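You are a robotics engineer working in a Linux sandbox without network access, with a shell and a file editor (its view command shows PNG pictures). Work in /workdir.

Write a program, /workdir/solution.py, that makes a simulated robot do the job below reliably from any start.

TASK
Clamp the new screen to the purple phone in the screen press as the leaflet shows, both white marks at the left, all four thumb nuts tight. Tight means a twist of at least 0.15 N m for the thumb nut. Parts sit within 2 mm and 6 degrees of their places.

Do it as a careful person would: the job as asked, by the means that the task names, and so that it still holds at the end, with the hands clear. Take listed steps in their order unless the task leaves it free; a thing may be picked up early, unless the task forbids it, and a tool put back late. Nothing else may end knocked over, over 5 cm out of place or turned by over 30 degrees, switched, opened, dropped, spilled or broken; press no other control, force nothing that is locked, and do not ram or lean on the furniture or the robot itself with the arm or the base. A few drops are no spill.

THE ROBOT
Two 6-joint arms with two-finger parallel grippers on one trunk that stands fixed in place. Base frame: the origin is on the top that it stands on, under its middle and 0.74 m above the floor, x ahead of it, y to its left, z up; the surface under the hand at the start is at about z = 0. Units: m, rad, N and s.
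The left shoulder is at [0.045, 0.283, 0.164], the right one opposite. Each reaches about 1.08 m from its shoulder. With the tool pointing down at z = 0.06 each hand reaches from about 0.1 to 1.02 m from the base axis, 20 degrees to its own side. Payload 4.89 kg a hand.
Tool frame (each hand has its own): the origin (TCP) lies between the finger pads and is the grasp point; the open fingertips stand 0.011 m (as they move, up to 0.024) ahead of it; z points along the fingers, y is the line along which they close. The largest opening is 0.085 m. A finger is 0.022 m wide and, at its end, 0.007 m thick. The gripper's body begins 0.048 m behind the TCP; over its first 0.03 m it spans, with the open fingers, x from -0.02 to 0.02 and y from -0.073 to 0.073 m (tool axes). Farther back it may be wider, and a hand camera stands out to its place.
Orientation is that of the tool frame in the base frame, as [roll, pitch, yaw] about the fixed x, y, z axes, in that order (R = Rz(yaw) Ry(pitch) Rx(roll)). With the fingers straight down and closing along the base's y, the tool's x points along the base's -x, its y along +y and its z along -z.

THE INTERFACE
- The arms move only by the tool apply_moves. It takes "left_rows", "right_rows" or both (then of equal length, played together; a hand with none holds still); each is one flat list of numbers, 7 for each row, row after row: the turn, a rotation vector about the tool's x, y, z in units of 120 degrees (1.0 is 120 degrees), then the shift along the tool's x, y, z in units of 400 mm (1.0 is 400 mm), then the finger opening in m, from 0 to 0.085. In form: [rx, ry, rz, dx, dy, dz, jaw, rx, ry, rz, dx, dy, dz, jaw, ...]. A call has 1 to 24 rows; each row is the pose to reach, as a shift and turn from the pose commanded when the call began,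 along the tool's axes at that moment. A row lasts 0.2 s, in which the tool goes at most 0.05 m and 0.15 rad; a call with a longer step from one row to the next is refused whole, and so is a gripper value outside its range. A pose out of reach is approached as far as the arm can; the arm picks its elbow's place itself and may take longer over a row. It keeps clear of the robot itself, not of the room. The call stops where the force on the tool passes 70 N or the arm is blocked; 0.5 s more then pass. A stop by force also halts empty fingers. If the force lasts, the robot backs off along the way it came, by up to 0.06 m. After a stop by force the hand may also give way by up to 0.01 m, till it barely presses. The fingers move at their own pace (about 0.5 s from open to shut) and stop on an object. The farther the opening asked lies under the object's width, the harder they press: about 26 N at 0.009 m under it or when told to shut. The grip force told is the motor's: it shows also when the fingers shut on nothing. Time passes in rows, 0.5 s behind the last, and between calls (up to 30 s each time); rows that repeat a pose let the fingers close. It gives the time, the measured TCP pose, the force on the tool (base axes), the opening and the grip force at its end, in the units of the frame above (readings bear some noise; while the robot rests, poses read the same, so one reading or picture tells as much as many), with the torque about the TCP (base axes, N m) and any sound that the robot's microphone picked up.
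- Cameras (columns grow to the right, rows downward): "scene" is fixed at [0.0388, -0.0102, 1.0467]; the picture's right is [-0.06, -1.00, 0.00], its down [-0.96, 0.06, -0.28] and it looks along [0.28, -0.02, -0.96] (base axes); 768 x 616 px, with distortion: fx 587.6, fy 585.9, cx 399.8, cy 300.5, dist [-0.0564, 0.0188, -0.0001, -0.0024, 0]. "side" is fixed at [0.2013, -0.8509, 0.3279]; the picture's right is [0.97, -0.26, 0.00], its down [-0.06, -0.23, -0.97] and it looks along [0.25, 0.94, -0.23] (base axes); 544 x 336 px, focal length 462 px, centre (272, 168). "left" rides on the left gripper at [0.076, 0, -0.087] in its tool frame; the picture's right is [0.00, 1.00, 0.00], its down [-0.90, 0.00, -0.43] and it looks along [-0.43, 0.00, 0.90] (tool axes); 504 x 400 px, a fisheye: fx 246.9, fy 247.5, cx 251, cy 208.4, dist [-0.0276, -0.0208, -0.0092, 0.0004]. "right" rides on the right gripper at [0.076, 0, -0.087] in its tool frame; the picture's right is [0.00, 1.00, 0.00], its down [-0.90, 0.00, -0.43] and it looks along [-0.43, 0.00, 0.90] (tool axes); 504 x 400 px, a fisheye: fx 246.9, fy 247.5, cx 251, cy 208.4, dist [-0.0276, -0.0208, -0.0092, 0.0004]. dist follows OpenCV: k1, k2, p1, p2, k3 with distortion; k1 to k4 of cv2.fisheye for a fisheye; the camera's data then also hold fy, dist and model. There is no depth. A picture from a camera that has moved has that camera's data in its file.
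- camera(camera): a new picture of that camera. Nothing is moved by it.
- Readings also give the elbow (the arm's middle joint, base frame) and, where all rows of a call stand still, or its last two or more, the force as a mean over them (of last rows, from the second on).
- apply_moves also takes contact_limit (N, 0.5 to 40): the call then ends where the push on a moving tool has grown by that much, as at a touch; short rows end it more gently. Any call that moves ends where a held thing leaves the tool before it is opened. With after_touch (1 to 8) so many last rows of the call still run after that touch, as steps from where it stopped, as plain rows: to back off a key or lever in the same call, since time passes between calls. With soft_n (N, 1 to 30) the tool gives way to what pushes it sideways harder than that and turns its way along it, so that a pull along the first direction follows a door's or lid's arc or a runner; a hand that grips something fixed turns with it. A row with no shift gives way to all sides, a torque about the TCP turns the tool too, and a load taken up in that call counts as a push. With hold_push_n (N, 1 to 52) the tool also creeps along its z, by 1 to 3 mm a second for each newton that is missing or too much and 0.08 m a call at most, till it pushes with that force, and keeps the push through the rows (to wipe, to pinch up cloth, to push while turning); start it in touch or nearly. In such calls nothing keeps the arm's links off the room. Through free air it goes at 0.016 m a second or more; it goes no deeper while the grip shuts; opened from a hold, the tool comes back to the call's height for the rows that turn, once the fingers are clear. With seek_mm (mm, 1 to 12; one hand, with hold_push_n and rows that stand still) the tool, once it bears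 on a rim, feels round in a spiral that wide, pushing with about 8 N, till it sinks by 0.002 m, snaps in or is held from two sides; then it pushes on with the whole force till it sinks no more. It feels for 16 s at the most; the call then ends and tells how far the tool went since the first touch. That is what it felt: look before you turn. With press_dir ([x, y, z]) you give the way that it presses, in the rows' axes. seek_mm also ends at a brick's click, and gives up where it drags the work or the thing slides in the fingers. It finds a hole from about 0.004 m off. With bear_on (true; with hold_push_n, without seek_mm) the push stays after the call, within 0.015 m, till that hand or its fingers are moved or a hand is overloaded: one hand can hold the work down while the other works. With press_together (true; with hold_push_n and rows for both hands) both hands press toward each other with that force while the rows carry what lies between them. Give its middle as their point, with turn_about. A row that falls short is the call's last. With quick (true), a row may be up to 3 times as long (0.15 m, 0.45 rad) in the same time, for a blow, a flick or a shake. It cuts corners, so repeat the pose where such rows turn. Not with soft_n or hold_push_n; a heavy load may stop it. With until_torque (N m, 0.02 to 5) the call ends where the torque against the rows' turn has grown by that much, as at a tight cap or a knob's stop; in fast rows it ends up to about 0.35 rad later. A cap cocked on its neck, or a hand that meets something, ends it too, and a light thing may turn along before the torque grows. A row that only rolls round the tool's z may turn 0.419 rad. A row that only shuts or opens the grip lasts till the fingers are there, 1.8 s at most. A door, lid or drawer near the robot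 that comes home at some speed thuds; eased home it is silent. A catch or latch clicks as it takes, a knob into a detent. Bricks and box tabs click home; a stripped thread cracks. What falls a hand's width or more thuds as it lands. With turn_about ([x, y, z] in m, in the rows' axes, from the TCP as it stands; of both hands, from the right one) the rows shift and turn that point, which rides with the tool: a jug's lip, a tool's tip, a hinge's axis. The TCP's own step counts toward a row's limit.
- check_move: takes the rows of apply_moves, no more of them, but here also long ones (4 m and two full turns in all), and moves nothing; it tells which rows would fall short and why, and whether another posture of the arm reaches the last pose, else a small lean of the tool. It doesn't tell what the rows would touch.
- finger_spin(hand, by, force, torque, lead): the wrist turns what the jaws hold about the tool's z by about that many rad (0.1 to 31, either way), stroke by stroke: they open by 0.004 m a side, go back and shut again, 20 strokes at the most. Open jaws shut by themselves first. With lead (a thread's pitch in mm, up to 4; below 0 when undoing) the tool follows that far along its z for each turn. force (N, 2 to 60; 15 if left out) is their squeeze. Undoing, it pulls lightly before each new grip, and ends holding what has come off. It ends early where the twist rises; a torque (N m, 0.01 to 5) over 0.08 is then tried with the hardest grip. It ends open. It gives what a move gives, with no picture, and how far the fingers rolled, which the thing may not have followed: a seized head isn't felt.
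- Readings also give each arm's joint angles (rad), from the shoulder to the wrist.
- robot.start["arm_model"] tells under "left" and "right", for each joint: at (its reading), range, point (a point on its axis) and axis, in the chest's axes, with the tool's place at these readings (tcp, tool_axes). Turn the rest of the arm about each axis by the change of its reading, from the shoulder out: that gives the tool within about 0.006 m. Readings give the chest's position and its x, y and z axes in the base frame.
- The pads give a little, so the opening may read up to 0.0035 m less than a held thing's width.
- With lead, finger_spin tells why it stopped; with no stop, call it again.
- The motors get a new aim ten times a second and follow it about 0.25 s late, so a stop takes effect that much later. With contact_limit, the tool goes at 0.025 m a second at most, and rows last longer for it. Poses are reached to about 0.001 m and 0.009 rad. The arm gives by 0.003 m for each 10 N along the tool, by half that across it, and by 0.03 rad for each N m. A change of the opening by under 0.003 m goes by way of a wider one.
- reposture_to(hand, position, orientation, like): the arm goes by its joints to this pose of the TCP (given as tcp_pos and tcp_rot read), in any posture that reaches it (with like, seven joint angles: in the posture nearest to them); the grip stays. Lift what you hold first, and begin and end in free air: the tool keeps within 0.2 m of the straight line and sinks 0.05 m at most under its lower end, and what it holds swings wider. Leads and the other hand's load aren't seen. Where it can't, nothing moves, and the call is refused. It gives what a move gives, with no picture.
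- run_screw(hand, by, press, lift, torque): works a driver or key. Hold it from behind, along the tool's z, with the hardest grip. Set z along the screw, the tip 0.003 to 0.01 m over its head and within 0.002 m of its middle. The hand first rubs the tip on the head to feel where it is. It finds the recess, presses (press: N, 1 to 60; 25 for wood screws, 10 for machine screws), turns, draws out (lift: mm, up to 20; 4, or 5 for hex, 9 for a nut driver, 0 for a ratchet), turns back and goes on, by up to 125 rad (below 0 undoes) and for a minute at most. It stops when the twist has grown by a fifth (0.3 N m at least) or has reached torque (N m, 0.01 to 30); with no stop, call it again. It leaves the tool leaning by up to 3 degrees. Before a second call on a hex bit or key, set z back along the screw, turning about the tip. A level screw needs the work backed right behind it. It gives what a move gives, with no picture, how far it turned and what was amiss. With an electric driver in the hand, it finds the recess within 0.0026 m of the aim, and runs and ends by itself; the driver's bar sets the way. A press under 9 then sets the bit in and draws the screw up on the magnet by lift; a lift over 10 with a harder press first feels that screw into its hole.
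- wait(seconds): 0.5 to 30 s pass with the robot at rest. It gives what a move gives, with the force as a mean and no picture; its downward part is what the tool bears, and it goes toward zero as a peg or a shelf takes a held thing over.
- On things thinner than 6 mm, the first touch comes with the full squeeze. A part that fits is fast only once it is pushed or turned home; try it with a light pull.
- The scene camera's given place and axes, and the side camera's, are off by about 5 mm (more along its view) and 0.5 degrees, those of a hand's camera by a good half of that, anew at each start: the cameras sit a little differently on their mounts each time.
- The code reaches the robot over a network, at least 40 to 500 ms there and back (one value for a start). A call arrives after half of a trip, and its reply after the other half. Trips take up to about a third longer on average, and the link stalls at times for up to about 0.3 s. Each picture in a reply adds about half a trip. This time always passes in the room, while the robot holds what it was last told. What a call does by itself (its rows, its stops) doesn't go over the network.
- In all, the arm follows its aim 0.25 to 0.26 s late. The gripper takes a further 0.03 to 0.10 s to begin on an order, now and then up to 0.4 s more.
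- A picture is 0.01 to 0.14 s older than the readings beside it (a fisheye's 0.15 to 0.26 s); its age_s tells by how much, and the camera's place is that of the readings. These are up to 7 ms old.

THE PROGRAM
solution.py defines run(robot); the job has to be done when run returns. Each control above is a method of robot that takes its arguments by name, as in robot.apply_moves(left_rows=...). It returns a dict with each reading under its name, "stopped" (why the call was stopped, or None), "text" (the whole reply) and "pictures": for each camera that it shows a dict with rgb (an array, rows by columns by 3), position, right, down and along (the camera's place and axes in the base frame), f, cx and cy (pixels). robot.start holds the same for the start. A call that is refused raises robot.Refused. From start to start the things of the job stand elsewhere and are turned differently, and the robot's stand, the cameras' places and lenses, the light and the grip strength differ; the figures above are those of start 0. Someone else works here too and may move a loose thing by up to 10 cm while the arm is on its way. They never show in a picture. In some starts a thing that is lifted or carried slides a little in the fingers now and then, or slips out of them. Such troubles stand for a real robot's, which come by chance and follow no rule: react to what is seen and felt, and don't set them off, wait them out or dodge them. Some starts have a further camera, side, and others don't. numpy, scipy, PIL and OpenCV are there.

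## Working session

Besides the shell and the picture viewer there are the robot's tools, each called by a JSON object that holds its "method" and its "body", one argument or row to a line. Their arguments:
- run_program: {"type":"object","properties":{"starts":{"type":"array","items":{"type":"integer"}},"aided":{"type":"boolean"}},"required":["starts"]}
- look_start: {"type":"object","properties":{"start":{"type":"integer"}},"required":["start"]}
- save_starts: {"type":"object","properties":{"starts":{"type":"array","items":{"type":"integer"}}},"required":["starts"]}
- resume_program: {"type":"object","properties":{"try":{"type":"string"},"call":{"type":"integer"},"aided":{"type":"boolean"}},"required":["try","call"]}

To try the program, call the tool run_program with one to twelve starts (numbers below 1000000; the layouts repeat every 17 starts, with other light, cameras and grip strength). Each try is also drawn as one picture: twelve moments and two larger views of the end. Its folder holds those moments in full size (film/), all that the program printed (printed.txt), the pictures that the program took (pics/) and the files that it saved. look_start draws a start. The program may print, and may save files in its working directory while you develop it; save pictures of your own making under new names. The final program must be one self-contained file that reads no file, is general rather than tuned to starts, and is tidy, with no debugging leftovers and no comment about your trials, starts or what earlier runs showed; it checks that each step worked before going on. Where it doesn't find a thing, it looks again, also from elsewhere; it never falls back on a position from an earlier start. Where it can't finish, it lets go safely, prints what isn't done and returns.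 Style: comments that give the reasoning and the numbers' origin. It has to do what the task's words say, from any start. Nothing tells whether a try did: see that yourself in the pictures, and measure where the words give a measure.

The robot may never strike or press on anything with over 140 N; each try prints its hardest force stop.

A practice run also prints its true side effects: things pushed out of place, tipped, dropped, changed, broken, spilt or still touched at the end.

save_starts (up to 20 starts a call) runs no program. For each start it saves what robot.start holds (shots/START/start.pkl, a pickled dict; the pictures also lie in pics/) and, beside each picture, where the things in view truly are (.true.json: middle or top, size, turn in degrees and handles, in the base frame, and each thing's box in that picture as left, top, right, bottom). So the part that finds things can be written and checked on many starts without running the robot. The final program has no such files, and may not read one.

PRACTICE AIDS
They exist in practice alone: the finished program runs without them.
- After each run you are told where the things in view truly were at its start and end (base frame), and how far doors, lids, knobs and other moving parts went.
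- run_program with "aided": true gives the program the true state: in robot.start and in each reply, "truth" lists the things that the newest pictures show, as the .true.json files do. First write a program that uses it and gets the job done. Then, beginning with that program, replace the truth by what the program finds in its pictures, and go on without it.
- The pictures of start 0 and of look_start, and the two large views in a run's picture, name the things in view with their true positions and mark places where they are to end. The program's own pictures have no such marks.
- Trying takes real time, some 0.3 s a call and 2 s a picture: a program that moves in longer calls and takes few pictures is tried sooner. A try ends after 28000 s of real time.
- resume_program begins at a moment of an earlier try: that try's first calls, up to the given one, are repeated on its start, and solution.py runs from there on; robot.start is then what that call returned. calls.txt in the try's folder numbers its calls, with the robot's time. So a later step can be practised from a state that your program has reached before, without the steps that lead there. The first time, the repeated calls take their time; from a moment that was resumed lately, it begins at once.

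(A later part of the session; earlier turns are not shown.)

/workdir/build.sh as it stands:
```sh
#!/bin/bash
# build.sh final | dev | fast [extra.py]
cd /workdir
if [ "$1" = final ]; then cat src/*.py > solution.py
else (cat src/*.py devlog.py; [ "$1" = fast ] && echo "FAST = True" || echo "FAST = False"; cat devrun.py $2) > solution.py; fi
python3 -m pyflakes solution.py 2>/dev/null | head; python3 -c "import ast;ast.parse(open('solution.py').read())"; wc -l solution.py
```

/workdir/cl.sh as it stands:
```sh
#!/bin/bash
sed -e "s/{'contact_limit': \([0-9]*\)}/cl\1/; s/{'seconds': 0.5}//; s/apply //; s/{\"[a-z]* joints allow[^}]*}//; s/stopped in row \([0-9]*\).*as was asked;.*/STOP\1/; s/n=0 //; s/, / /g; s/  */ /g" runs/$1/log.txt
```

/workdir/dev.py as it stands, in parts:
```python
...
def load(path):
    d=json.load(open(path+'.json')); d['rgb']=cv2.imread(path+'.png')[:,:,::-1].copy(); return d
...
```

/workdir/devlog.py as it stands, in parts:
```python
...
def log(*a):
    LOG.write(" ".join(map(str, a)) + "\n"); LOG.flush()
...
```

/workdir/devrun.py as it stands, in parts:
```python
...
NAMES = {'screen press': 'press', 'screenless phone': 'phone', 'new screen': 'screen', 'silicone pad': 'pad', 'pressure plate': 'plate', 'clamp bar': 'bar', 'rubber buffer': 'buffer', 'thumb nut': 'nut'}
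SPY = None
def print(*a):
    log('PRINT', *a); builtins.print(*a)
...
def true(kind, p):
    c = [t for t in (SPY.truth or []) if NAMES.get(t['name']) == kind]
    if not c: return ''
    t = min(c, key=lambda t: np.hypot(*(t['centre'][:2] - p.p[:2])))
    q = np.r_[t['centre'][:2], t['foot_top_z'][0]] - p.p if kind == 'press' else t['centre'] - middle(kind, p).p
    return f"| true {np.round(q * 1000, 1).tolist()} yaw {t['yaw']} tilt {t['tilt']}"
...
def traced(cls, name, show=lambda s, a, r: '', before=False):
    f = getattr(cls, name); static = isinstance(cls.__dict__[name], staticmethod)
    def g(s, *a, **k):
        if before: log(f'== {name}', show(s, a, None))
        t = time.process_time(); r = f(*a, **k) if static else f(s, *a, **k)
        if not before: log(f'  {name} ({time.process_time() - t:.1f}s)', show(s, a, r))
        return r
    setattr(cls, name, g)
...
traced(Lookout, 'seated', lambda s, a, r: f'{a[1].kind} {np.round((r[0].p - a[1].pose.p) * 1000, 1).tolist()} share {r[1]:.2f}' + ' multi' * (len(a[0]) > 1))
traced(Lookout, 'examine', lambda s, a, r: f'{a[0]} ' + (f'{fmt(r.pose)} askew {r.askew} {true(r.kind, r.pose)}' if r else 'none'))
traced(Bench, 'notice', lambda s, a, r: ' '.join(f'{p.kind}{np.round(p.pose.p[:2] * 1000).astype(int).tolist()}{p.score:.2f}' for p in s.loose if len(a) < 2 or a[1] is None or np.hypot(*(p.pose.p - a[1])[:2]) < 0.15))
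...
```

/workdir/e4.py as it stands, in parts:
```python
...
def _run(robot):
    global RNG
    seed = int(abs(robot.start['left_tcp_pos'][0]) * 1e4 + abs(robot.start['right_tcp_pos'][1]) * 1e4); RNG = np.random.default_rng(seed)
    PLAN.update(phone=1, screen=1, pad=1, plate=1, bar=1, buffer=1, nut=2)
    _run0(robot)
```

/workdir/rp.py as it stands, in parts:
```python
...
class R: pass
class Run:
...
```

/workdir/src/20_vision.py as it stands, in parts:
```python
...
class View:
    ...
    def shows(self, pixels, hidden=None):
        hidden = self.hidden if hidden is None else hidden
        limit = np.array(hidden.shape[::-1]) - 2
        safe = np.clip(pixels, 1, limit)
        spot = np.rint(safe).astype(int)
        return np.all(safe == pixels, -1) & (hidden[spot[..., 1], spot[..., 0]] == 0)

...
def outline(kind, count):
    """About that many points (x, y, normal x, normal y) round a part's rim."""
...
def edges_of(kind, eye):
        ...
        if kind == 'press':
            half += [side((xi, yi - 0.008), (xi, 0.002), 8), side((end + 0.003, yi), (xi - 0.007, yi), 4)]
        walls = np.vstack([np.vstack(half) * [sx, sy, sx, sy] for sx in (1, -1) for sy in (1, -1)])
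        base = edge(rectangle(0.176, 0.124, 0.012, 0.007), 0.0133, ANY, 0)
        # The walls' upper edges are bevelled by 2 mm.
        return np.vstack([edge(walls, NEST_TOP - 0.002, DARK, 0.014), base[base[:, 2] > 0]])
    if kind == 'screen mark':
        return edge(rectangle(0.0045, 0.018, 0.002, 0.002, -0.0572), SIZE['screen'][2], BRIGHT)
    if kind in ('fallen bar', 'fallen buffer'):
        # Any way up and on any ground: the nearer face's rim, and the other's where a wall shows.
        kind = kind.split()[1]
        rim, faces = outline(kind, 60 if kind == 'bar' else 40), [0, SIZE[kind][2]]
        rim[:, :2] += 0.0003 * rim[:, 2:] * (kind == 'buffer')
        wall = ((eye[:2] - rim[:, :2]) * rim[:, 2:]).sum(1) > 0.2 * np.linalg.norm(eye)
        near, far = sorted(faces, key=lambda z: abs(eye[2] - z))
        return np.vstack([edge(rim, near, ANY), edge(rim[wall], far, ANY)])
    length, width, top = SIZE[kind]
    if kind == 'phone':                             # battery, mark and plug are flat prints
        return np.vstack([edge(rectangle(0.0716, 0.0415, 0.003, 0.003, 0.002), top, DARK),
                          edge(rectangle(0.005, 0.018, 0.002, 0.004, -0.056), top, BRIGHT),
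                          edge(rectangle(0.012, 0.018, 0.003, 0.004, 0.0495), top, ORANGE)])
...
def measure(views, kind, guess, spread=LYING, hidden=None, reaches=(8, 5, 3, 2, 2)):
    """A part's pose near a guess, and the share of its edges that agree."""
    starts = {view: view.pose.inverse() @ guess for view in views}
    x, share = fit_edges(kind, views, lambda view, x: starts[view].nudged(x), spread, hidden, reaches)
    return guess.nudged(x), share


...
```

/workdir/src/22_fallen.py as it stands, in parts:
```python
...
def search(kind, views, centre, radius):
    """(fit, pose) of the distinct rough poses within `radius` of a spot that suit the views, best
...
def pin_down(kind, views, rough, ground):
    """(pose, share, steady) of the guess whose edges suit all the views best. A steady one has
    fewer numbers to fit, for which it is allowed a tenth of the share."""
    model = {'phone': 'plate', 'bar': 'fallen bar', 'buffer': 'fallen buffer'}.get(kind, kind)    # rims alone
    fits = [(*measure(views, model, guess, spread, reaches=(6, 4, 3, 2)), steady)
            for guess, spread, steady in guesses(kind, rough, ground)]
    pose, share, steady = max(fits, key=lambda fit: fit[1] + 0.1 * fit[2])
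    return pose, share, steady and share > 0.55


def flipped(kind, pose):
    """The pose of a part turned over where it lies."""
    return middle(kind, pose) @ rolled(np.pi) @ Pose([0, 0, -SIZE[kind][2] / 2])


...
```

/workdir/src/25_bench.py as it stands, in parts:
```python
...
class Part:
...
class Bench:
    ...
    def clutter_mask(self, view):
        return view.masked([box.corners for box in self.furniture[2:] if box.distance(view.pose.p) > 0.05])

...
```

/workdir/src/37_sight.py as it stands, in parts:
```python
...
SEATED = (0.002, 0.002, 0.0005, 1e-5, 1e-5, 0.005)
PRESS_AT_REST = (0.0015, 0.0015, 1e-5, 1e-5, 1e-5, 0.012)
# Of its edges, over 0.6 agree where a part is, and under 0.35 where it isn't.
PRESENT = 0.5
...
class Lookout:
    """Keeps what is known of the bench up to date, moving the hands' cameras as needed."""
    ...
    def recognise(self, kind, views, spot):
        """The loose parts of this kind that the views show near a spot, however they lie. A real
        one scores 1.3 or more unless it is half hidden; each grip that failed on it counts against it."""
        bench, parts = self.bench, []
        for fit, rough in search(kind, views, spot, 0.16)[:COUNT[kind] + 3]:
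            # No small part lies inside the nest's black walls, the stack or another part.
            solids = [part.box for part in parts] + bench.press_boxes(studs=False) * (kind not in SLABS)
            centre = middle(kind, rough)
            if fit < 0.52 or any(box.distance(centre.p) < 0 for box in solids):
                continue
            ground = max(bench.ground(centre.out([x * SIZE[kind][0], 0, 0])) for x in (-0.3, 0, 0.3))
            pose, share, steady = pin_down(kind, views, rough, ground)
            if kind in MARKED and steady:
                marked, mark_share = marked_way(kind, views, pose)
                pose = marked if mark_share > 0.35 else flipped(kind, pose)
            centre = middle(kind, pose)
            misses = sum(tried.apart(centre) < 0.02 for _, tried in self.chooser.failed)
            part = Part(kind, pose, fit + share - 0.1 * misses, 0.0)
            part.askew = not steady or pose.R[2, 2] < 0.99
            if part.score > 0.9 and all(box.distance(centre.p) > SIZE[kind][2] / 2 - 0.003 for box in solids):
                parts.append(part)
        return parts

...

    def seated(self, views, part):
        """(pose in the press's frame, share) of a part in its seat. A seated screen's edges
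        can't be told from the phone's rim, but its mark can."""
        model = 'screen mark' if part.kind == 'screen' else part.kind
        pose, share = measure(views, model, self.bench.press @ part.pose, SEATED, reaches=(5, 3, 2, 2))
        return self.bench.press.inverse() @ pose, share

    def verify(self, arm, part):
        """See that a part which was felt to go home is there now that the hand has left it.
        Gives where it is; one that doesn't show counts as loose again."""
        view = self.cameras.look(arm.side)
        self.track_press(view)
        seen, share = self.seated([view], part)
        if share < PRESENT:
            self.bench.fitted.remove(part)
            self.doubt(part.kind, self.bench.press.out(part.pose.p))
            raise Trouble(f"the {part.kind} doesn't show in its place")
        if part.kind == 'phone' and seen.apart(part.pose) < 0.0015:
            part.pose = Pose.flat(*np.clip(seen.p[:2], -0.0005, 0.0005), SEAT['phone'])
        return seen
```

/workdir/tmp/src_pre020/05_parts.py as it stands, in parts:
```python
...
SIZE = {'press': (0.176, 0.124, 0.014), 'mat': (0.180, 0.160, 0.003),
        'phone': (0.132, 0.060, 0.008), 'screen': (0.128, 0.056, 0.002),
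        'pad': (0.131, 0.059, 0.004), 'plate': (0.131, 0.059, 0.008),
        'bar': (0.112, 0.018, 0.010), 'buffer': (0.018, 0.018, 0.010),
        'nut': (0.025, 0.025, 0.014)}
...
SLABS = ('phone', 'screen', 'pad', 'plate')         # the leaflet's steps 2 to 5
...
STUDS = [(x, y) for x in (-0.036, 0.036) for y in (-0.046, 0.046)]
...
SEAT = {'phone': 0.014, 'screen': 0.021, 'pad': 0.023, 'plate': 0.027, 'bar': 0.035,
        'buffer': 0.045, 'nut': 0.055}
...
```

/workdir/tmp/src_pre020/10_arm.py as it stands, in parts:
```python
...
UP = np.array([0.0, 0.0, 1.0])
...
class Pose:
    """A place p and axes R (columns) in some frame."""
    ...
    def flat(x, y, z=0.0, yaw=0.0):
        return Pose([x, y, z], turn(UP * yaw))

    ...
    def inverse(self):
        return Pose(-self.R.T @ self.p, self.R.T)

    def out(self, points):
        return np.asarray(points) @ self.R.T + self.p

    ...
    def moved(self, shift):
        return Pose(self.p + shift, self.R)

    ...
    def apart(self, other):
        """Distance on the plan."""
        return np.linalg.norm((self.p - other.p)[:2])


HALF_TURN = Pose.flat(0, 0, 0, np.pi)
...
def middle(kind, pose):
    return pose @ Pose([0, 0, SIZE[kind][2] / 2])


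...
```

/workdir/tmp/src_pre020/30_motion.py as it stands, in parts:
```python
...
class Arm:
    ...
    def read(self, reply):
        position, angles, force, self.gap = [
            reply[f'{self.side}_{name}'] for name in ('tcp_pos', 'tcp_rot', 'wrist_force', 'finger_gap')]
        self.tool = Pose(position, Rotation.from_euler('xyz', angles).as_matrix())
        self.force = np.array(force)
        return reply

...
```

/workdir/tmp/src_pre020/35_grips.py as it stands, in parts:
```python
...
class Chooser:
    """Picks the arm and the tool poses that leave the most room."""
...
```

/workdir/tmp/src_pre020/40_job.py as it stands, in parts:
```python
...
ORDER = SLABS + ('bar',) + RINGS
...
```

```bash
cd /workdir && cat rp.py pm2.py; ./cl.sh 020_start9 | grep -n "search nut\|pin nut\|examine.*nut\|camera" | tail -62 | grep -v camera | cut -c1-210; echo; ./cl.sh 020_start5 | sed -n '/rescuing.*pad/,/slipped/p' | head -22 | cut -c1-230
```

```text
# replay helpers: views of a run's pictures with its calibrated mounts
import pickle, sys, time, json, glob
exec(''.join(open(f).read() for f in sorted(glob.glob('/workdir/src/*.py'))))
np.set_printoptions(precision=2,suppress=True,linewidth=200)
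NAMES={'screen press':'press','screenless phone':'phone','new screen':'screen','silicone pad':'pad','pressure plate':'plate','clamp bar':'bar','rubber buffer':'buffer','thumb nut':'nut'}
class R: pass
class Run:
    def __init__(s,name):
        d=glob.glob(f'/workdir/runs/{name}*')[0]; s.P=pickle.load(open(d+'/pics.pkl','rb')); s.M=pickle.load(open(d+'/mounts.pkl','rb'))
    def view(s,i):
        n,name,o,c,t=s.P[i]; r=R(); r.start=dict(o,pictures={}); s.arms=[Arm(r,h) for h in ('left','right')]
        for a in s.arms:
            if a.side in s.M: a.mount=Pose(*s.M[a.side])
        return Cameras(r,s.arms).view(name,c)
    def true(s,i,kind,near=None):
        c=[t for t in s.P[i][4] if NAMES.get(t['name'])==kind]
        if near is not None: c.sort(key=lambda t:np.hypot(*(t['centre'][:2]-np.array(near[:2]))))
        t=c[0]; return Pose.flat(*t['centre'][:2],0 if kind=='press' else t['centre'][2]-SIZE[kind][2]/2,np.radians(t['yaw']+90*(kind=='bar')))
def draw(v,kind,pose,sc=4,half=None):
    im=v.rgb[:,:,::-1].copy(); im=255*(im/255)**0.7; im[v.hidden>0]=im[v.hidden>0]*0.8+[40,0,0]; im=cv2.resize(np.uint8(np.clip(im,0,255)),None,fx=sc,fy=sc,interpolation=cv2.INTER_CUBIC)
    local=v.pose.inverse()@pose; rows=edges_of(kind,local.inverse().p); sp,ac,off,sh=edge_offsets(v,local,rows,None,2)
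    for s,o,h in zip(sp,off,sh):
        if h: cv2.circle(im,tuple(np.int32((s+0.5)*sc)),1,(0,255,0) if abs(o)<1 else (0,0,255),-1)
    if half:
        c=np.int32((sp.min(0)+sp.max(0))/2*sc); im=cv2.copyMakeBorder(im,half[1],half[1],half[0],half[0],0); im=im[c[1]:c[1]+2*half[1],c[0]:c[0]+2*half[0]]
    return im
def sheet(ims,cols):
    while len(ims)%cols: ims.append(ims[0]*0)
    cv2.imwrite('/workdir/tmp/a.png',np.vstack([np.hstack(ims[k:k+cols]) for k in range(0,len(ims),cols)]))
# usage: pm2.py cols scale run:idx ...
import sys, pickle, cv2, numpy as np
cols=int(sys.argv[1]); sc=float(sys.argv[2]); ims=[]; C={}
for a in sys.argv[3:]:
    r,i=a.split(':'); C[r]=C.get(r) or pickle.load(open(f'runs/{r}/pics.pkl','rb')); P=C[r]
    im=np.ascontiguousarray(P[int(i)][3]['rgb'][:,:,::-1])
    if im.shape[0]!=400: im=cv2.resize(im,(504,400),interpolation=cv2.INTER_AREA)
    im=cv2.resize(im,None,fx=sc,fy=sc,interpolation=cv2.INTER_CUBIC); cv2.putText(im,a,(3,14),0,0.5,(0,255,255),1); ims.append(im)
while len(ims)%cols: ims.append(ims[0]*0)
cv2.imwrite('tmp/a.png',np.vstack([np.hstack(ims[k:k+cols]) for k in range(0,len(ims),cols)]))
1327: search nut [402. 255.] [331 160 23]0.72 [339 150 19]0.68 [306 159 26]0.60 [390 250 16]0.56 [391 200 54]0.51 [390 228 41]0.49
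1328: pin nut g=0.012 [384.6 246.3 18.8] -70.4 tilt 71.0 share 0.39 steady False | true [-32.9 -116.3 46.0] yaw 18.0 tilt 0
1329: examine (9.3s) nut [384.6 246.3 18.8] -70.4 tilt 71.0 askew True | true [-32.9 -116.3 46.0] yaw 18.0 tilt 0
1350: search nut [385. 246.] [291 156 28]0.83 [323 160 22]0.82 [278 151 21]0.82 [305 159 26]0.80 [368 204 10]0.59 [449 139 5]0.59
1351: pin nut g=0.003 [362.8 208.5 15.5] 59.8 tilt 90.0 share 0.20 steady False | true [-10.8 -73.0 51.5] yaw 18.0 tilt 0
1352: pin nut g=0.000 [453.2 132.6 11.8] 37.1 tilt 142.8 share 0.45 steady False | true [-92.8 -4.1 60.8] yaw 18.0 tilt 0
1353: pin nut g=0.000 [382.1 164.0 1.4] -57.7 tilt 93.8 share 0.35 steady False | true [-29.6 -36.2 66.0] yaw 18.0 tilt 0
1364: search nut [453. 133.] [420 191 15]0.68 [338 162 23]0.67 [426 121 6]0.66 [364 210 6]0.65 [430 179 4]0.63 [450 141 5]0.61
1365: pin nut g=0.000 [412.6 190.6 12.1] -20.6 tilt 69.4 share 0.34 steady False | true [-60.2 -62.1 52.5] yaw 18.0 tilt 0
1366: pin nut g=0.000 [423.7 126.0 12.5] 31.1 tilt 90.0 share 0.26 steady False | true [-69.3 12.0 54.5] yaw 18.0 tilt 0
1367: pin nut g=0.003 [355.6 207.6 15.5] 84.2 tilt 90.0 share 0.23 steady False | true [-4.6 -74.9 51.5] yaw 18.0 tilt 0
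1368: pin nut g=0.000 [437.5 186.4 12.5] -71.0 tilt 90.0 share 0.21 steady False | true [-72.8 -52.1 54.5] yaw 18.0 tilt 0
1369: pin nut g=0.000 [450.1 140.5 14.0] -62.9 tilt 180.0 share 0.17 steady False | true [-92.1 -8.5 60.0] yaw 18.0 tilt 0
1370: pin nut g=0.000 [449.0 168.9 1.7] -3.9 tilt 112.6 share 0.32 steady False | true [-85.5 -33.5 68.0] yaw 18.0 tilt 0
1371: examine (12.1s) nut [423.7 126.0 12.5] 31.1 tilt 90.0 askew True | true [-69.3 12.0 54.5] yaw 18.0 tilt 0
1397: search nut [424. 126.] [401 184 10]0.64 [366 32 28]0.61 [352 138 62]0.61 [467 152 -1]0.60 [413 168 5]0.58 [435 136 6]0.58
1398: pin nut g=0.000 [408.0 186.1 12.5] -55.9 tilt 90.0 share 0.32 steady False | true [-44.2 -50.2 54.5] yaw 18.0 tilt 0
1399: pin nut g=0.014 [349.0 130.9 26.5] 132.0 tilt 90.0 share 0.37 steady False | true [3.8 -3.6 40.5] yaw 18.0 tilt 0
1400: pin nut g=0.000 [473.3 144.6 -3.3] -144.4 tilt 87.6 share 0.34 steady False | true [-111.2 -18.3 70.0] yaw 18.0 tilt 0
1401: pin nut g=0.000 [417.5 172.3 12.5] -57.2 tilt 90.0 share 0.32 steady False | true [-53.6 -36.5 54.5] yaw 18.0 tilt 0
1402: pin nut g=0.000 [441.1 137.9 12.5] -53.4 tilt 90.0 share 0.32 steady False | true [-77.5 -1.7 54.5] yaw 18.0 tilt 0
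1403: pin nut g=0.014 [349.7 144.7 43.4] 58.6 tilt 57.7 share 0.35 steady False | true [7.7 -18.6 19.9] yaw 18.0 tilt 0
1404: examine (6.2s) nut [473.3 144.6 -3.3] -144.4 tilt 87.6 askew True | true [-111.2 -18.3 70.0] yaw 18.0 tilt 0
1419: search nut [473. 145.] [441 137 7]0.68 [377 220 7]0.67 [435 205 7]0.62 [425 219 11]0.60 [339 160 27]0.59 [446 187 8]0.58
1420: pin nut g=0.000 [439.5 137.4 14.0] 97.2 tilt 180.0 share 0.24 steady False | true [-81.5 -5.4 60.0] yaw 18.0 tilt 0
1421: pin nut g=0.003 [369.7 217.1 15.5] 99.7 tilt 90.0 share 0.28 steady False | true [-18.6 -86.3 51.5] yaw 18.0 tilt 0
1422: pin nut g=0.000 [443.7 209.9 12.9] -60.1 tilt 106.8 share 0.37 steady False | true [-80.1 -74.1 56.1] yaw 18.0 tilt 0
1423: pin nut g=0.000 [435.1 221.3 17.1] 135.7 tilt 109.0 share 0.38 steady False | true [-71.5 -85.7 52.2] yaw 18.0 tilt 0
1424: pin nut g=0.000 [453.7 194.7 12.5] -70.2 tilt 90.0 share 0.23 steady False | true [-89.1 -60.4 54.5] yaw 18.0 tilt 0
1425: pin nut g=0.000 [418.9 198.2 59.4] -3.8 tilt 113.2 share 0.24 steady False | true [-60.7 -59.8 10.4] yaw 18.0 tilt 0
1426: examine (6.5s) nut [439.5 137.4 14.0] 97.2 tilt 180.0 askew True | true [-81.5 -5.4 60.0] yaw 18.0 tilt 0
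1450: search nut [440. 137.] [372 62 69]0.72 [395 240 14]0.63 [339 148 14]0.60 [461 190 12]0.59 [415 202 11]0.57 [471 168 3]0.54
1451: pin nut g=0.012 [400.6 239.6 24.5] -65.3 tilt 90.0 share 0.27 steady False | true [-36.3 -104.7 42.5] yaw 18.0 tilt 0
1452: pin nut g=0.000 [468.9 195.8 12.5] -58.5 tilt 90.0 share 0.27 steady False | true [-104.9 -60.1 54.5] yaw 18.0 tilt 0
1453: pin nut g=0.000 [406.3 197.5 12.5] 115.1 tilt 90.0 share 0.21 steady False | true [-54.6 -68.5 54.5] yaw 18.0 tilt 0
1454: pin nut g=0.000 [475.2 174.1 12.5] -61.0 tilt 90.0 share 0.22 steady False | true [-111.1 -38.7 54.5] yaw 18.0 tilt 0
1455: examine (5.5s) nut none
1466: search nut [573. -15.] [571 -7 40]0.66 [571 123 30]0.47 [478 139 42]0.47 [475 120 56]0.46 [447 138 23]0.46 [575 -100 19]0.38
1467: pin nut g=0.000 [571.2 -13.1 12.5] 178.5 tilt 90.0 share 0.59 steady True | true [-199.4 67.1 54.5] yaw 178.0 tilt 0
1468: examine (2.9s) nut [571.2 -13.1 12.5] 178.5 tilt 90.0 askew True | true [-199.4 67.1 54.5] yaw 178.0 tilt 0
1481: search nut [571. -13.] [572 -7 45]0.65 [462 108 62]0.46 [474 140 32]0.46 [444 144 16]0.46 [572 127 35]0.46 [719 -121 49]0.43
1482: pin nut g=0.000 [572.8 -14.0 12.5] 174.5 tilt 90.0 share 0.54 steady False | true [-201.5 68.0 54.5] yaw 178.0 tilt 0
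1483: examine (2.7s) nut [572.8 -14.0 12.5] 174.5 tilt 90.0 askew True | true [-201.5 68.0 54.5] yaw 178.0 tilt 0

 rescuing (1.6s) pad 1.95 right lean -0.00 roll -0.25 open 0.073 at [44.9 -0. 15.4] direct False
#171 t=356.0 r n=11 p=[349.9 -190.3 115.3] r=[2.89 0.005 -1.78] F=[0.3 -0.7 -0.5] T=[-0.01 -0.01 0.0] gap=0.0729 0.0 
#172 t=359.4 r n=14 cl6 p=[333.3 -186.7 48.4] r=[2.89 -0.001 -1.784] F=[-0.2 0.6 0.4] T=[-0.04 0.03 -0.01] gap=0.0729 0.2 
#173 t=361.4 r n=6 cl6 p=[328.6 -186.3 27.8] r=[2.89 -0.004 -1.782] F=[0.0 -0.4 -0.1] T=[-0.02 0.01 0.03] gap=0.0729 0.2 
#174 t=363.1 r n=2 p=[328.7 -186.4 28.0] r=[2.896 0.003 -1.782] F=[0.6 0.0 1.1] T=[-0.01 0.0 0.02] gap=0.0591 39.5 
#175 t=366.0 r n=11 {'soft_n': 3 'contact_limit': 6} p=[328.1 -186.1 67.7] r=[2.897 0.005 -1.782] F=[-0.7 0.6 -0.7] T=[0.01 0.0 0.01] gap=0.0591 39.3 
#176 t=367.2 r n=3 p=[331.7 -186.9 79.3] r=[2.897 0.005 -1.782] F=[-0.5 0.0 -0.6] T=[0.05 0.02 -0.01] gap=0.0591 39.6 
#177 t=368.4 r n=2 p=[339.3 -188.8 117.1] r=[2.896 0.005 -1.782] F=[-0.1 0.6 -0.1] T=[0.01 -0.03 0.0] gap=0.0591 39.4 
== set_down 
 resting_place (0.3s) [139.6 193.1 0.0] -90.0 tilt 0.0 rest [139.6 193.1 0.0] -90.0 tilt 0.0
#178 t=371.4 r n=22 p=[319.5 -64.8 113.4] r=[3.138 -0.173 -2.871] F=[-0.3 -0.5 -0.2] T=[-0.01 0.03 0.01] gap=0.0 28.6 stopped in row 10 (right hand): the held thing left the tool; the commanded pose is now the measured one 
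PRINT Trouble: the pad slipped out of the fingers
 rescuing (4.1s) pad 1.53 right lean -0.35 roll 0.79 open 0.073 at [44.5 0. 5.6] direct False
#189 t=396.6 r n=5 p=[464.5 -128.9 141.7] r=[3.142 -0.005 1.295] F=[0.1 -0.7 0.0] T=[0.01 0.01 0.01] gap=0.0732 0.2 
#190 t=398.8 r n=8 p=[319.3 -156.0 126.9] r=[-2.321 0.248 1.107] F=[-0.5 -0.3 -0.3] T=[0.0 0.0 0.0] gap=0.0732 0.1 
#191 t=402.0 r n=12 cl6 p=[287.3 -129.8 87.8] r=[-2.32 0.248 1.119] F=[-0.5 0.3 0.3] T=[0.01 -0.03 0.02] gap=0.0732 0.2 
#192 t=404.3 r n=8 cl6 p=[271.1 -116.5 65.9] r=[-2.318 0.241 1.11] F=[-0.5 0.0 -0.2] T=[-0.03 0.0 0.01] gap=0.0732 0.0 
#193 t=405.2 r n=1 p=[272.9 -116.0 66.2] r=[-2.32 0.241 1.11] F=[1.1 0.0 0.6] T=[0.0 0.0 -0.02] gap=0.0732 0.1 
#194 t=406.1 r n=1 p=[271.9 -115.8 66.2] r=[-2.319 0.239 1.11] F=[0.4 0.3 0.3] T=[-0.01 0.0 0.01] gap=0.0732 0.0 
#195 t=407.9 r n=2 p=[272.1 -115.8 66.2] r=[-2.32 0.241 1.11] F=[0.1 0.0 -0.1] T=[-0.01 0.04 -0.03] gap=0.0597 39.3 
#196 t=410.6 r n=10 {'soft_n': 3 'contact_limit': 6} p=[271.2 -116.0 106.2] r=[-2.32 0.241 1.11] F=[0.2 -0.1 -0.4] T=[0.01 0.01 -0.04] gap=0.0597 40.0 
#197 t=411.8 r n=3 p=[278.2 -121.5 115.1] r=[-2.32 0.241 1.11] F=[0.1 0.1 0.3] T=[-0.02 0.01 0.0] gap=0.0597 40.3 
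```

```bash
cd /workdir && for r in 020_start5 020_start9; do ./cl.sh $r | grep -n -B7 "pin phone" | grep "camera\|pin\|search" | cut -c1-200; done; for r in runs/018*; do grep -h "verify (" $r/log.txt | awk '{print $3, $NF}'; done | sort | awk '{a[$1]=a[$1]" "$2} END{for(k in a) print k, a[k]}' | cut -c1-400
```

```text
73-#46 camera right pic 10
76- search phone [323. -16.] [321 83 26]0.71 [303 -125 -2]0.46 [317 15 45]0.44 [364 131 22]0.40 [480 -178 3]0.36 [361 19 17]0.35
77: pin phone g=0.014 [321.1 84.4 18.6] -98.7 tilt 14.7 share 0.70 steady False | true [-0.8 -2.4 4.6] yaw -94.0 tilt 10
83-#52 camera right pic 12
86-#55 camera right pic 13
87- search phone [321. 84.] [321 78 19]0.64 [380 185 33]0.44 [383 215 2]0.36 [368 37 10]0.36 [289 -77 31]0.35 [337 -72 49]0.31
88: pin phone g=0.014 [321.4 77.7 14.8] 84.4 tilt 10.3 share 0.67 steady False | true [-0.9 4.9 8.3] yaw -94.0 tilt 10
111-#74 camera right pic 15
116-#79 camera right pic 16
117- search phone [140. 193.] [139 198 6]0.78 [284 52 52]0.41 [12 45 1]0.34 [168 219 12]0.34 [23 364 28]0.32 [85 361 44]0.29
118: pin phone g=0.000 [143.0 200.5 -0.1] 90.9 tilt 0.0 share 0.58 steady True | true [-4.0 -4.5 0.1] yaw -89.0 tilt 0
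67-#40 camera right pic 9
70-#43 camera right pic 10
73- search phone [318. 88.] [316 139 31]0.70 [338 10 2]0.49 [276 133 23]0.43 [375 49 20]0.39 [300 6 7]0.37 [351 111 23]0.35
74: pin phone g=0.014 [317.1 140.5 23.0] -83.4 tilt 3.2 share 0.67 steady False | true [-1.1 -3.3 7.0] yaw -81.0 tilt 13
99-#64 camera left pic 12
102-#67 camera left pic 13
103- search phone [131. 144.] [127 144 5]0.80 [276 132 15]0.41 [302 152 12]0.40 [292 20 39]0.36 [253 -6 2]0.28 [214 46 29]0.27
104: pin phone g=0.000 [130.6 141.5 -6.8] -0.2 tilt 5.7 share 0.85 steady False | true [-3.9 1.3 6.8] yaw -179.0 tilt 0
115-#73 camera left pic 15
119-#77 camera left pic 16
120- search phone [131. 142.] [127 143 6]0.81 [257 144 29]0.40 [287 160 14]0.39 [270 32 48]0.35 [236 96 23]0.30 [257 72 11]0.27
121: pin phone g=0.000 [131.4 143.4 0.1] 0.6 tilt 0.0 share 0.69 steady True | true [-4.4 -0.4 -0.1] yaw -179.0 tilt 0
screen  0.45 1.00 1.00 1.00 1.00
pad  1.00 1.00 1.00 1.00
nut  0.64 0.70 0.70 0.72 0.73 0.73 0.75 0.77 0.77 0.77 0.77 0.78 0.78 0.80 0.80 0.80 0.80 0.80 0.80 0.81 0.81 0.81 0.81 0.81 0.81 0.81 0.83 0.83 0.83 0.83 0.83 0.83 0.83 0.83 0.84 0.84 0.84 0.84 0.84 0.86 0.86 0.86 0.88 0.88 0.88 0.88 0.88 0.88 0.89 0.89 0.89 0.89 0.89 0.89 0.91 0.91 0.91 0.91 0.91 0.91 0.91 0.91 0.92 0.92 0.92 0.92 0.92 0.92 0.94 0.94 0.94 0.94 0.95 0.95 0.95 0.95 0.95 0.95 0.95 
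buffer  0.62 0.67 0.69 0.69 0.71 0.73 0.73 0.75 0.75 0.75 0.77 0.77 0.79 0.79 0.83 0.96
plate  0.83 0.85 0.85 0.89
phone  0.95 0.99 0.99 1.00 1.00
bar  0.92 0.92 0.95 0.95 0.97 0.97 0.97 0.97
```

```bash
cd /workdir && ./cl.sh 020_start9 | sed -n '1456,1468p' | grep camera; python3 pm2.py 3 1 020_start5:11 020_start5:12 020_start5:15 020_start9:9 020_start9:12 020_start9:$(./cl.sh 020_start9 | sed -n '1456,1468p' | grep camera | tail -1 | awk '{print $NF}')
```

```text
#918 camera right pic 178
#923 camera right pic 179
```

View /workdir/tmp/a.png

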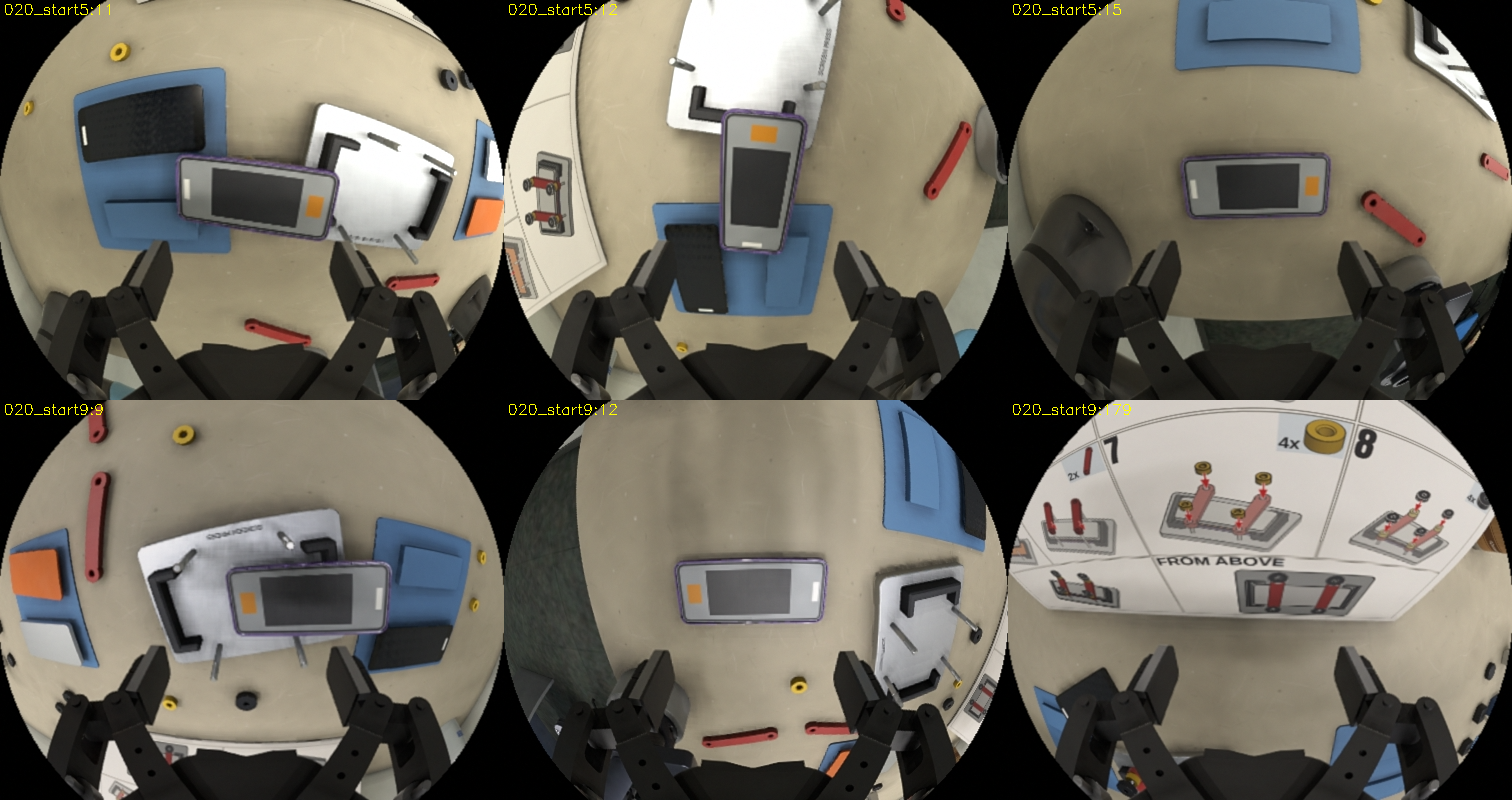

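```bash
cd /workdir && python3 - <<'E'
p='src/20_vision.py'; s=open(p).read()
old=s[s.index("    if kind in ('fallen bar', 'fallen buffer'):"):s.index("        rim[:, :2] += 0.0003")]
s=s.replace(old,"""    if kind.startswith('fallen'):
        # Any way up and on any ground: the nearer face's rim, and the other's where a wall shows.
        kind = kind.split()[1]
        rim, faces = outline(kind, 40 if kind == 'buffer' else 60), [0, SIZE[kind][2]]
""")
open(p,'w').write(s)
p='src/22_fallen.py'; s=open(p).read()
old=s[s.index("    model = {'phone': 'plate'"):s.index("def flipped(")]
s=s.replace(old,'''    def best(model, ways):
        return max(((*measure(views, model, guess @ way, spread, reaches=(8, 6, 4, 3, 2)), steady)
                    for guess, spread, steady in guesses(kind, rough, ground) for way in ways),
                   key=lambda fit: fit[1] + 0.1 * fit[2])

    same = Pose([0, 0, 0])
    pose, share, steady = best(kind, [same, HALF_TURN]) if kind == 'phone' else (rough, 0, False)
    if share < 0.6:                                 # a phone's print is surer than its double rim
        pose, share, steady = best('fallen ' * (kind in ('phone', 'bar', 'buffer')) + kind, [same])
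    return pose, share, steady and share > 0.55


''')
s=s.replace("measure(views, model, guess @ way, spread, reaches=(8, 6, 4, 3, 2))","measure(views, model, guess @ way, spread, reaches=reaches)").replace("def best(model, ways):","def best(model, ways, reaches):").replace("[same, HALF_TURN])","[same, HALF_TURN], (10, 6, 4, 3, 2))").replace("+ kind, [same])","+ kind, [same], (6, 4, 3, 2))")
open(p,'w').write(s)
p='src/37_sight.py'; s=open(p).read()
s=s.replace("""        bench, parts = self.bench, []
        for fit, rough in search(""","""        bench, parts = self.bench, []
        for view in views:                          # the leaflet has pictures of all the parts
            view.hidden = bench.clutter_mask(view)
        for fit, rough in search(""")
s=s.replace("""            if part.score > 0.9 and all(box""","""            if share > 0.45 and part.score > 1.1 and all(box""")
old=s[s.index("    def seated(self, views, part):"):s.index("    def verify(self, arm, part):")]
s=s.replace(old,'''    def seated(self, views, part):
        """(pose in the press's frame, share) of a part in its seat. A seated screen's edges can't
        be told from the phone's rim. Its mark can be measured, but the phone has one in the same
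        place, so it counts only where the rest of the phone's print is covered."""
        guess, spread = self.bench.press @ part.pose, SEATED
        if part.kind == 'nut':                      # it may be anywhere along its 5.4 mm of thread
            guess, spread = guess.moved(0.002 * UP), THREADED
        model = 'screen mark' if part.kind == 'screen' else part.kind
        pose, share = measure(views, model, guess, spread, reaches=(5, 3, 2, 2))
        if part.kind == 'screen' and self.seated(views, self.bench.fitted[0])[1] > PRESENT:
            share = 0.0
        return self.bench.press.inverse() @ pose, share

''')
s=s.replace("PRESS_AT_REST =","THREADED = (0.0007, 0.0007, 0.003, 1e-5, 1e-5, 1e-5)\nPRESS_AT_REST =")
open(p,'w').write(s)
s=open('devrun.py').read()
s=s.replace("traced(Lookout, 'examine',","""_rec = Lookout.recognise; RECS = []
def recognise(s, kind, views, spot):
    b = s.bench; RECS.append(dict(kind=kind, pics=list(range(len(SPY.pics) - len(views), len(SPY.pics))), spot=spot, frame=b.frame.p, press=(b.press.p, b.press.R), sheet=(b.furniture[-1].centre.p, b.furniture[-1].centre.R), fitted=[(p.kind, p.pose.p, p.pose.R) for p in b.fitted]))
    pickle.dump(RECS, open('recs.pkl', 'wb')); return _rec(s, kind, views, spot)
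Lookout.recognise = recognise
traced(Lookout, 'examine',""")
open('devrun.py','w').write(s)
E
cat > t10.py <<'E'
exec(open('rp.py').read())
import re
# phone pin_down on recorded views
for run,sets in (('020_start5',[(8,9,10),(11,12,13),(14,15,16)]),('020_start9',[(8,9,10),(11,12,13),(14,15,16)])):
    r=Run(run)
    for S in sets:
        V=[r.view(i) for i in S]; t=[t for t in r.P[S[-1]][4] if NAMES.get(t['name'])=='phone'][0]; c=np.array(t['centre'])
        f,rough=search('phone',V,c+[0.02,0.01,0],0.16)[0]; p,sh,st=pin_down('phone',V,rough,0.014*(c[2]>0.01))
        q=measure(V,'fallen phone',rough,(0.004,0.004,0.004,0.15,0.1,0.05),reaches=(6,4,3,2))
        print(run,S,np.round((middle('phone',p).p-c)*1000,1),f'{np.degrees(p.yaw):.0f}/{t["yaw"]} tilt {np.degrees(np.arccos(p.R[2,2])):.1f}/{t["tilt"]} {sh:.2f} {st}', 'rim',np.round((middle('phone',q[0]).p-c)*1000,1),round(q[1],2))
# seated checks: views just before each verify line
import os
for d in sorted(glob.glob('runs/018*')+glob.glob('runs/020*')):
    run=d.split('/')[-1]; r=Run(run); pic=None; press=None; out={}
    for l in open(d+'/log.txt'):
        m=re.search(r'camera \w+ pic (\d+)',l)
        if m: pic=int(m[1])
        m=re.search(r'measure (?:filled )?press .* at (\[.*?\]) (\S+) ',l)
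        if m: press=Pose.flat(*np.array(eval(m[1]))/1000,np.radians(float(m[2])))
        m=re.search(r'(?:verify|seated) \(.*?\) (screen|nut) ',l)
        if m and 'multi' not in l:
            v=r.view(pic); b=Bench(Pose.flat(.335,0),None); b.press=press; b.fitted=[Part('phone',Pose.flat(0,0,SEAT['phone']))]; lk=Lookout(None,Chooser(b,None))
            if m[1]=='screen': out.setdefault('screen',[]).append(f"{lk.seated([v],b.fitted[0])[1]:.2f}/{lk.seated([v],Part('screen',Pose.flat(0,0,SEAT['screen'])))[1]:.2f}")
            else:
                seat=min((Pose.flat(x,y,SEAT['nut']) for x,y in STUDS),key=lambda s:(press@s).apart(v.tool)); p,sh=lk.seated([v],Part('nut',seat))
                out.setdefault('nut',[]).append(f"{sh:.2f}z{(p.p[2]-seat.p[2])*1000:.0f}")
    print(run,out.get('screen'),' '.join(out.get('nut',[])))
E
export OMP_NUM_THREADS=1; timeout 560 python3 t10.py
```

```text
020_start5 (8, 9, 10) [ 0.1 -0.4 -1.3] -95/-94.0 tilt 9.8/10 1.00 False rim [ -2.8  10.  -16.4] 0.5
020_start5 (11, 12, 13) [-0.3 -0.7 -0.8] -95/-94.0 tilt 9.7/10 0.96 False rim [ 1.5 -2.2 -5.8] 0.65
020_start5 (14, 15, 16) [ 0.1 -0.2 -0.3] -89/-89.0 tilt 0.0/0 0.92 True rim [-2.2  3.6 -8. ] 0.62
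020_start9 (8, 9, 10) [-0.1  0.3 -1.1] -82/-81.0 tilt 13.2/13 0.96 False rim [ 0.8  1.2 -4.7] 0.67
020_start9 (11, 12, 13) [ 0.1  0.7 -0.3] -179/-179.0 tilt 0.0/0 0.93 True rim [-0.4 -1.2 -1.5] 0.66
020_start9 (14, 15, 16) [-0.2  0.3 -0.3] -179/-179.0 tilt 0.0/0 0.92 True rim [-0.3  0.4 -0. ] 0.92
018_start1 ['0.26/1.00'] 
018_start14 None 
018_start2 ['0.11/1.00'] 0.98z2 0.97z2 0.75z2 0.84z3 0.89z3 0.95z2 0.95z2 0.83z2 0.81z0 0.91z1 0.86z1 0.80z1 0.84z1 0.75z1 0.89z1 0.91z0 0.89z1 0.83z0 0.80z-0 0.94z0
018_start3 ['0.12/0.45'] 0.89z3 1.00z2 0.94z2 0.84z2 0.95z2 0.89z2 0.95z2 0.94z2 0.75z0 0.94z0 0.94z2 0.91z0 0.86z-0 0.88z1 0.88z1 0.81z-0 0.83z-0 0.91z0 0.89z1 0.70z1
018_start4 ['0.14/1.00'] 0.98z1 0.72z1 0.92z1 0.77z1 0.70z1 0.97z1 0.94z2 0.80z2 0.91z-1 0.83z-0 0.78z-0 0.83z-1 0.81z-1 0.91z-0 0.89z-1 0.81z-1
018_start7 ['0.10/1.00'] 0.94z2 0.83z2 0.83z2 0.88z2 0.88z2 0.92z2 0.89z2 0.80z2 0.88z-0 0.94z0 0.78z0 0.88z0 0.84z-0 0.97z-0 0.77z-0 0.94z-0 0.86z-0 0.88z-0 0.64z0 0.98z-1 0.88z-0 0.88z0 0.73z0 0.94z-0 0.83z-0 0.84z-0 0.78z0 0.89z0
020_start5 ['1.00/0.00', '0.99/0.00'] 0.78z5 0.94z6 0.94z6 0.95z6
020_start9 ['1.00/0.00'] 0.70z6 0.97z5 0.75z5 0.48z5
```

```bash
cd /workdir && python3 - <<'E'
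p='src/37_sight.py'; s=open(p).read()
s=s.replace("""        if part.kind == 'screen' and self.seated(views, self.bench.fitted[0])[1] > PRESENT:
""","""        if part.kind == 'screen' and (share < 0.65 or self.seated(views, self.bench.fitted[0])[1] > PRESENT):
""")
open(p,'w').write(s)
s=open('e4.py').read()
s=s.replace("""    PLAN.update(phone=1, screen=1, pad=1, plate=1, bar=1, buffer=1, nut=2)
""","""    global ORDER
    if not any(NAMES.get(t['name']) == 'buffer' and t['centre'][0] < 0.16 and t['centre'][1] > 0.25 for t in robot.start['truth']):
        PLAN.update(phone=1, screen=3, pad=1, plate=1); ORDER = SLABS
    else: PLAN.update(screen=1)
""")
open('e5.py','w').write(s)
E
python3 - <<'E'
import pickle,glob,json
for L in (14,10,11,12,13,15,16):
    T={}
    for f in glob.glob(f'/workdir/shots/{L}/pics/*.true.json'):
        j=json.load(open(f)); j=j if isinstance(j,list) else j.get('things',j.get('truth'))
        for t in j:
            if 'buffer' in t['name']: T[tuple(t['centre'][:2])]=1
    print(L,list(T))
E
./build.sh fast e5.py
```

```text
14 [(0.415, 0.203), (0.135, 0.332), (0.164, 0.129), (0.466, 0.153)]
10 [(0.358, 0.345), (0.415, 0.249), (0.459, 0.231), (0.411, 0.055)]
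11 [(0.519, 0.315), (0.464, 0.139), (0.239, 0.302), (0.233, 0.041)]
12 [(0.406, 0.232), (0.39, 0.033), (0.464, 0.1), (0.393, 0.298)]
13 [(0.048, 0.211), (0.315, 0.48), (0.433, 0.178), (0.482, 0.396)]
15 [(0.261, 0.166), (0.462, 0.091), (0.505, 0.089), (0.323, 0.408)]
16 [(0.441, 0.535), (0.449, 0.13), (0.197, 0.07), (0.477, 0.487)]
2366 solution.py
```

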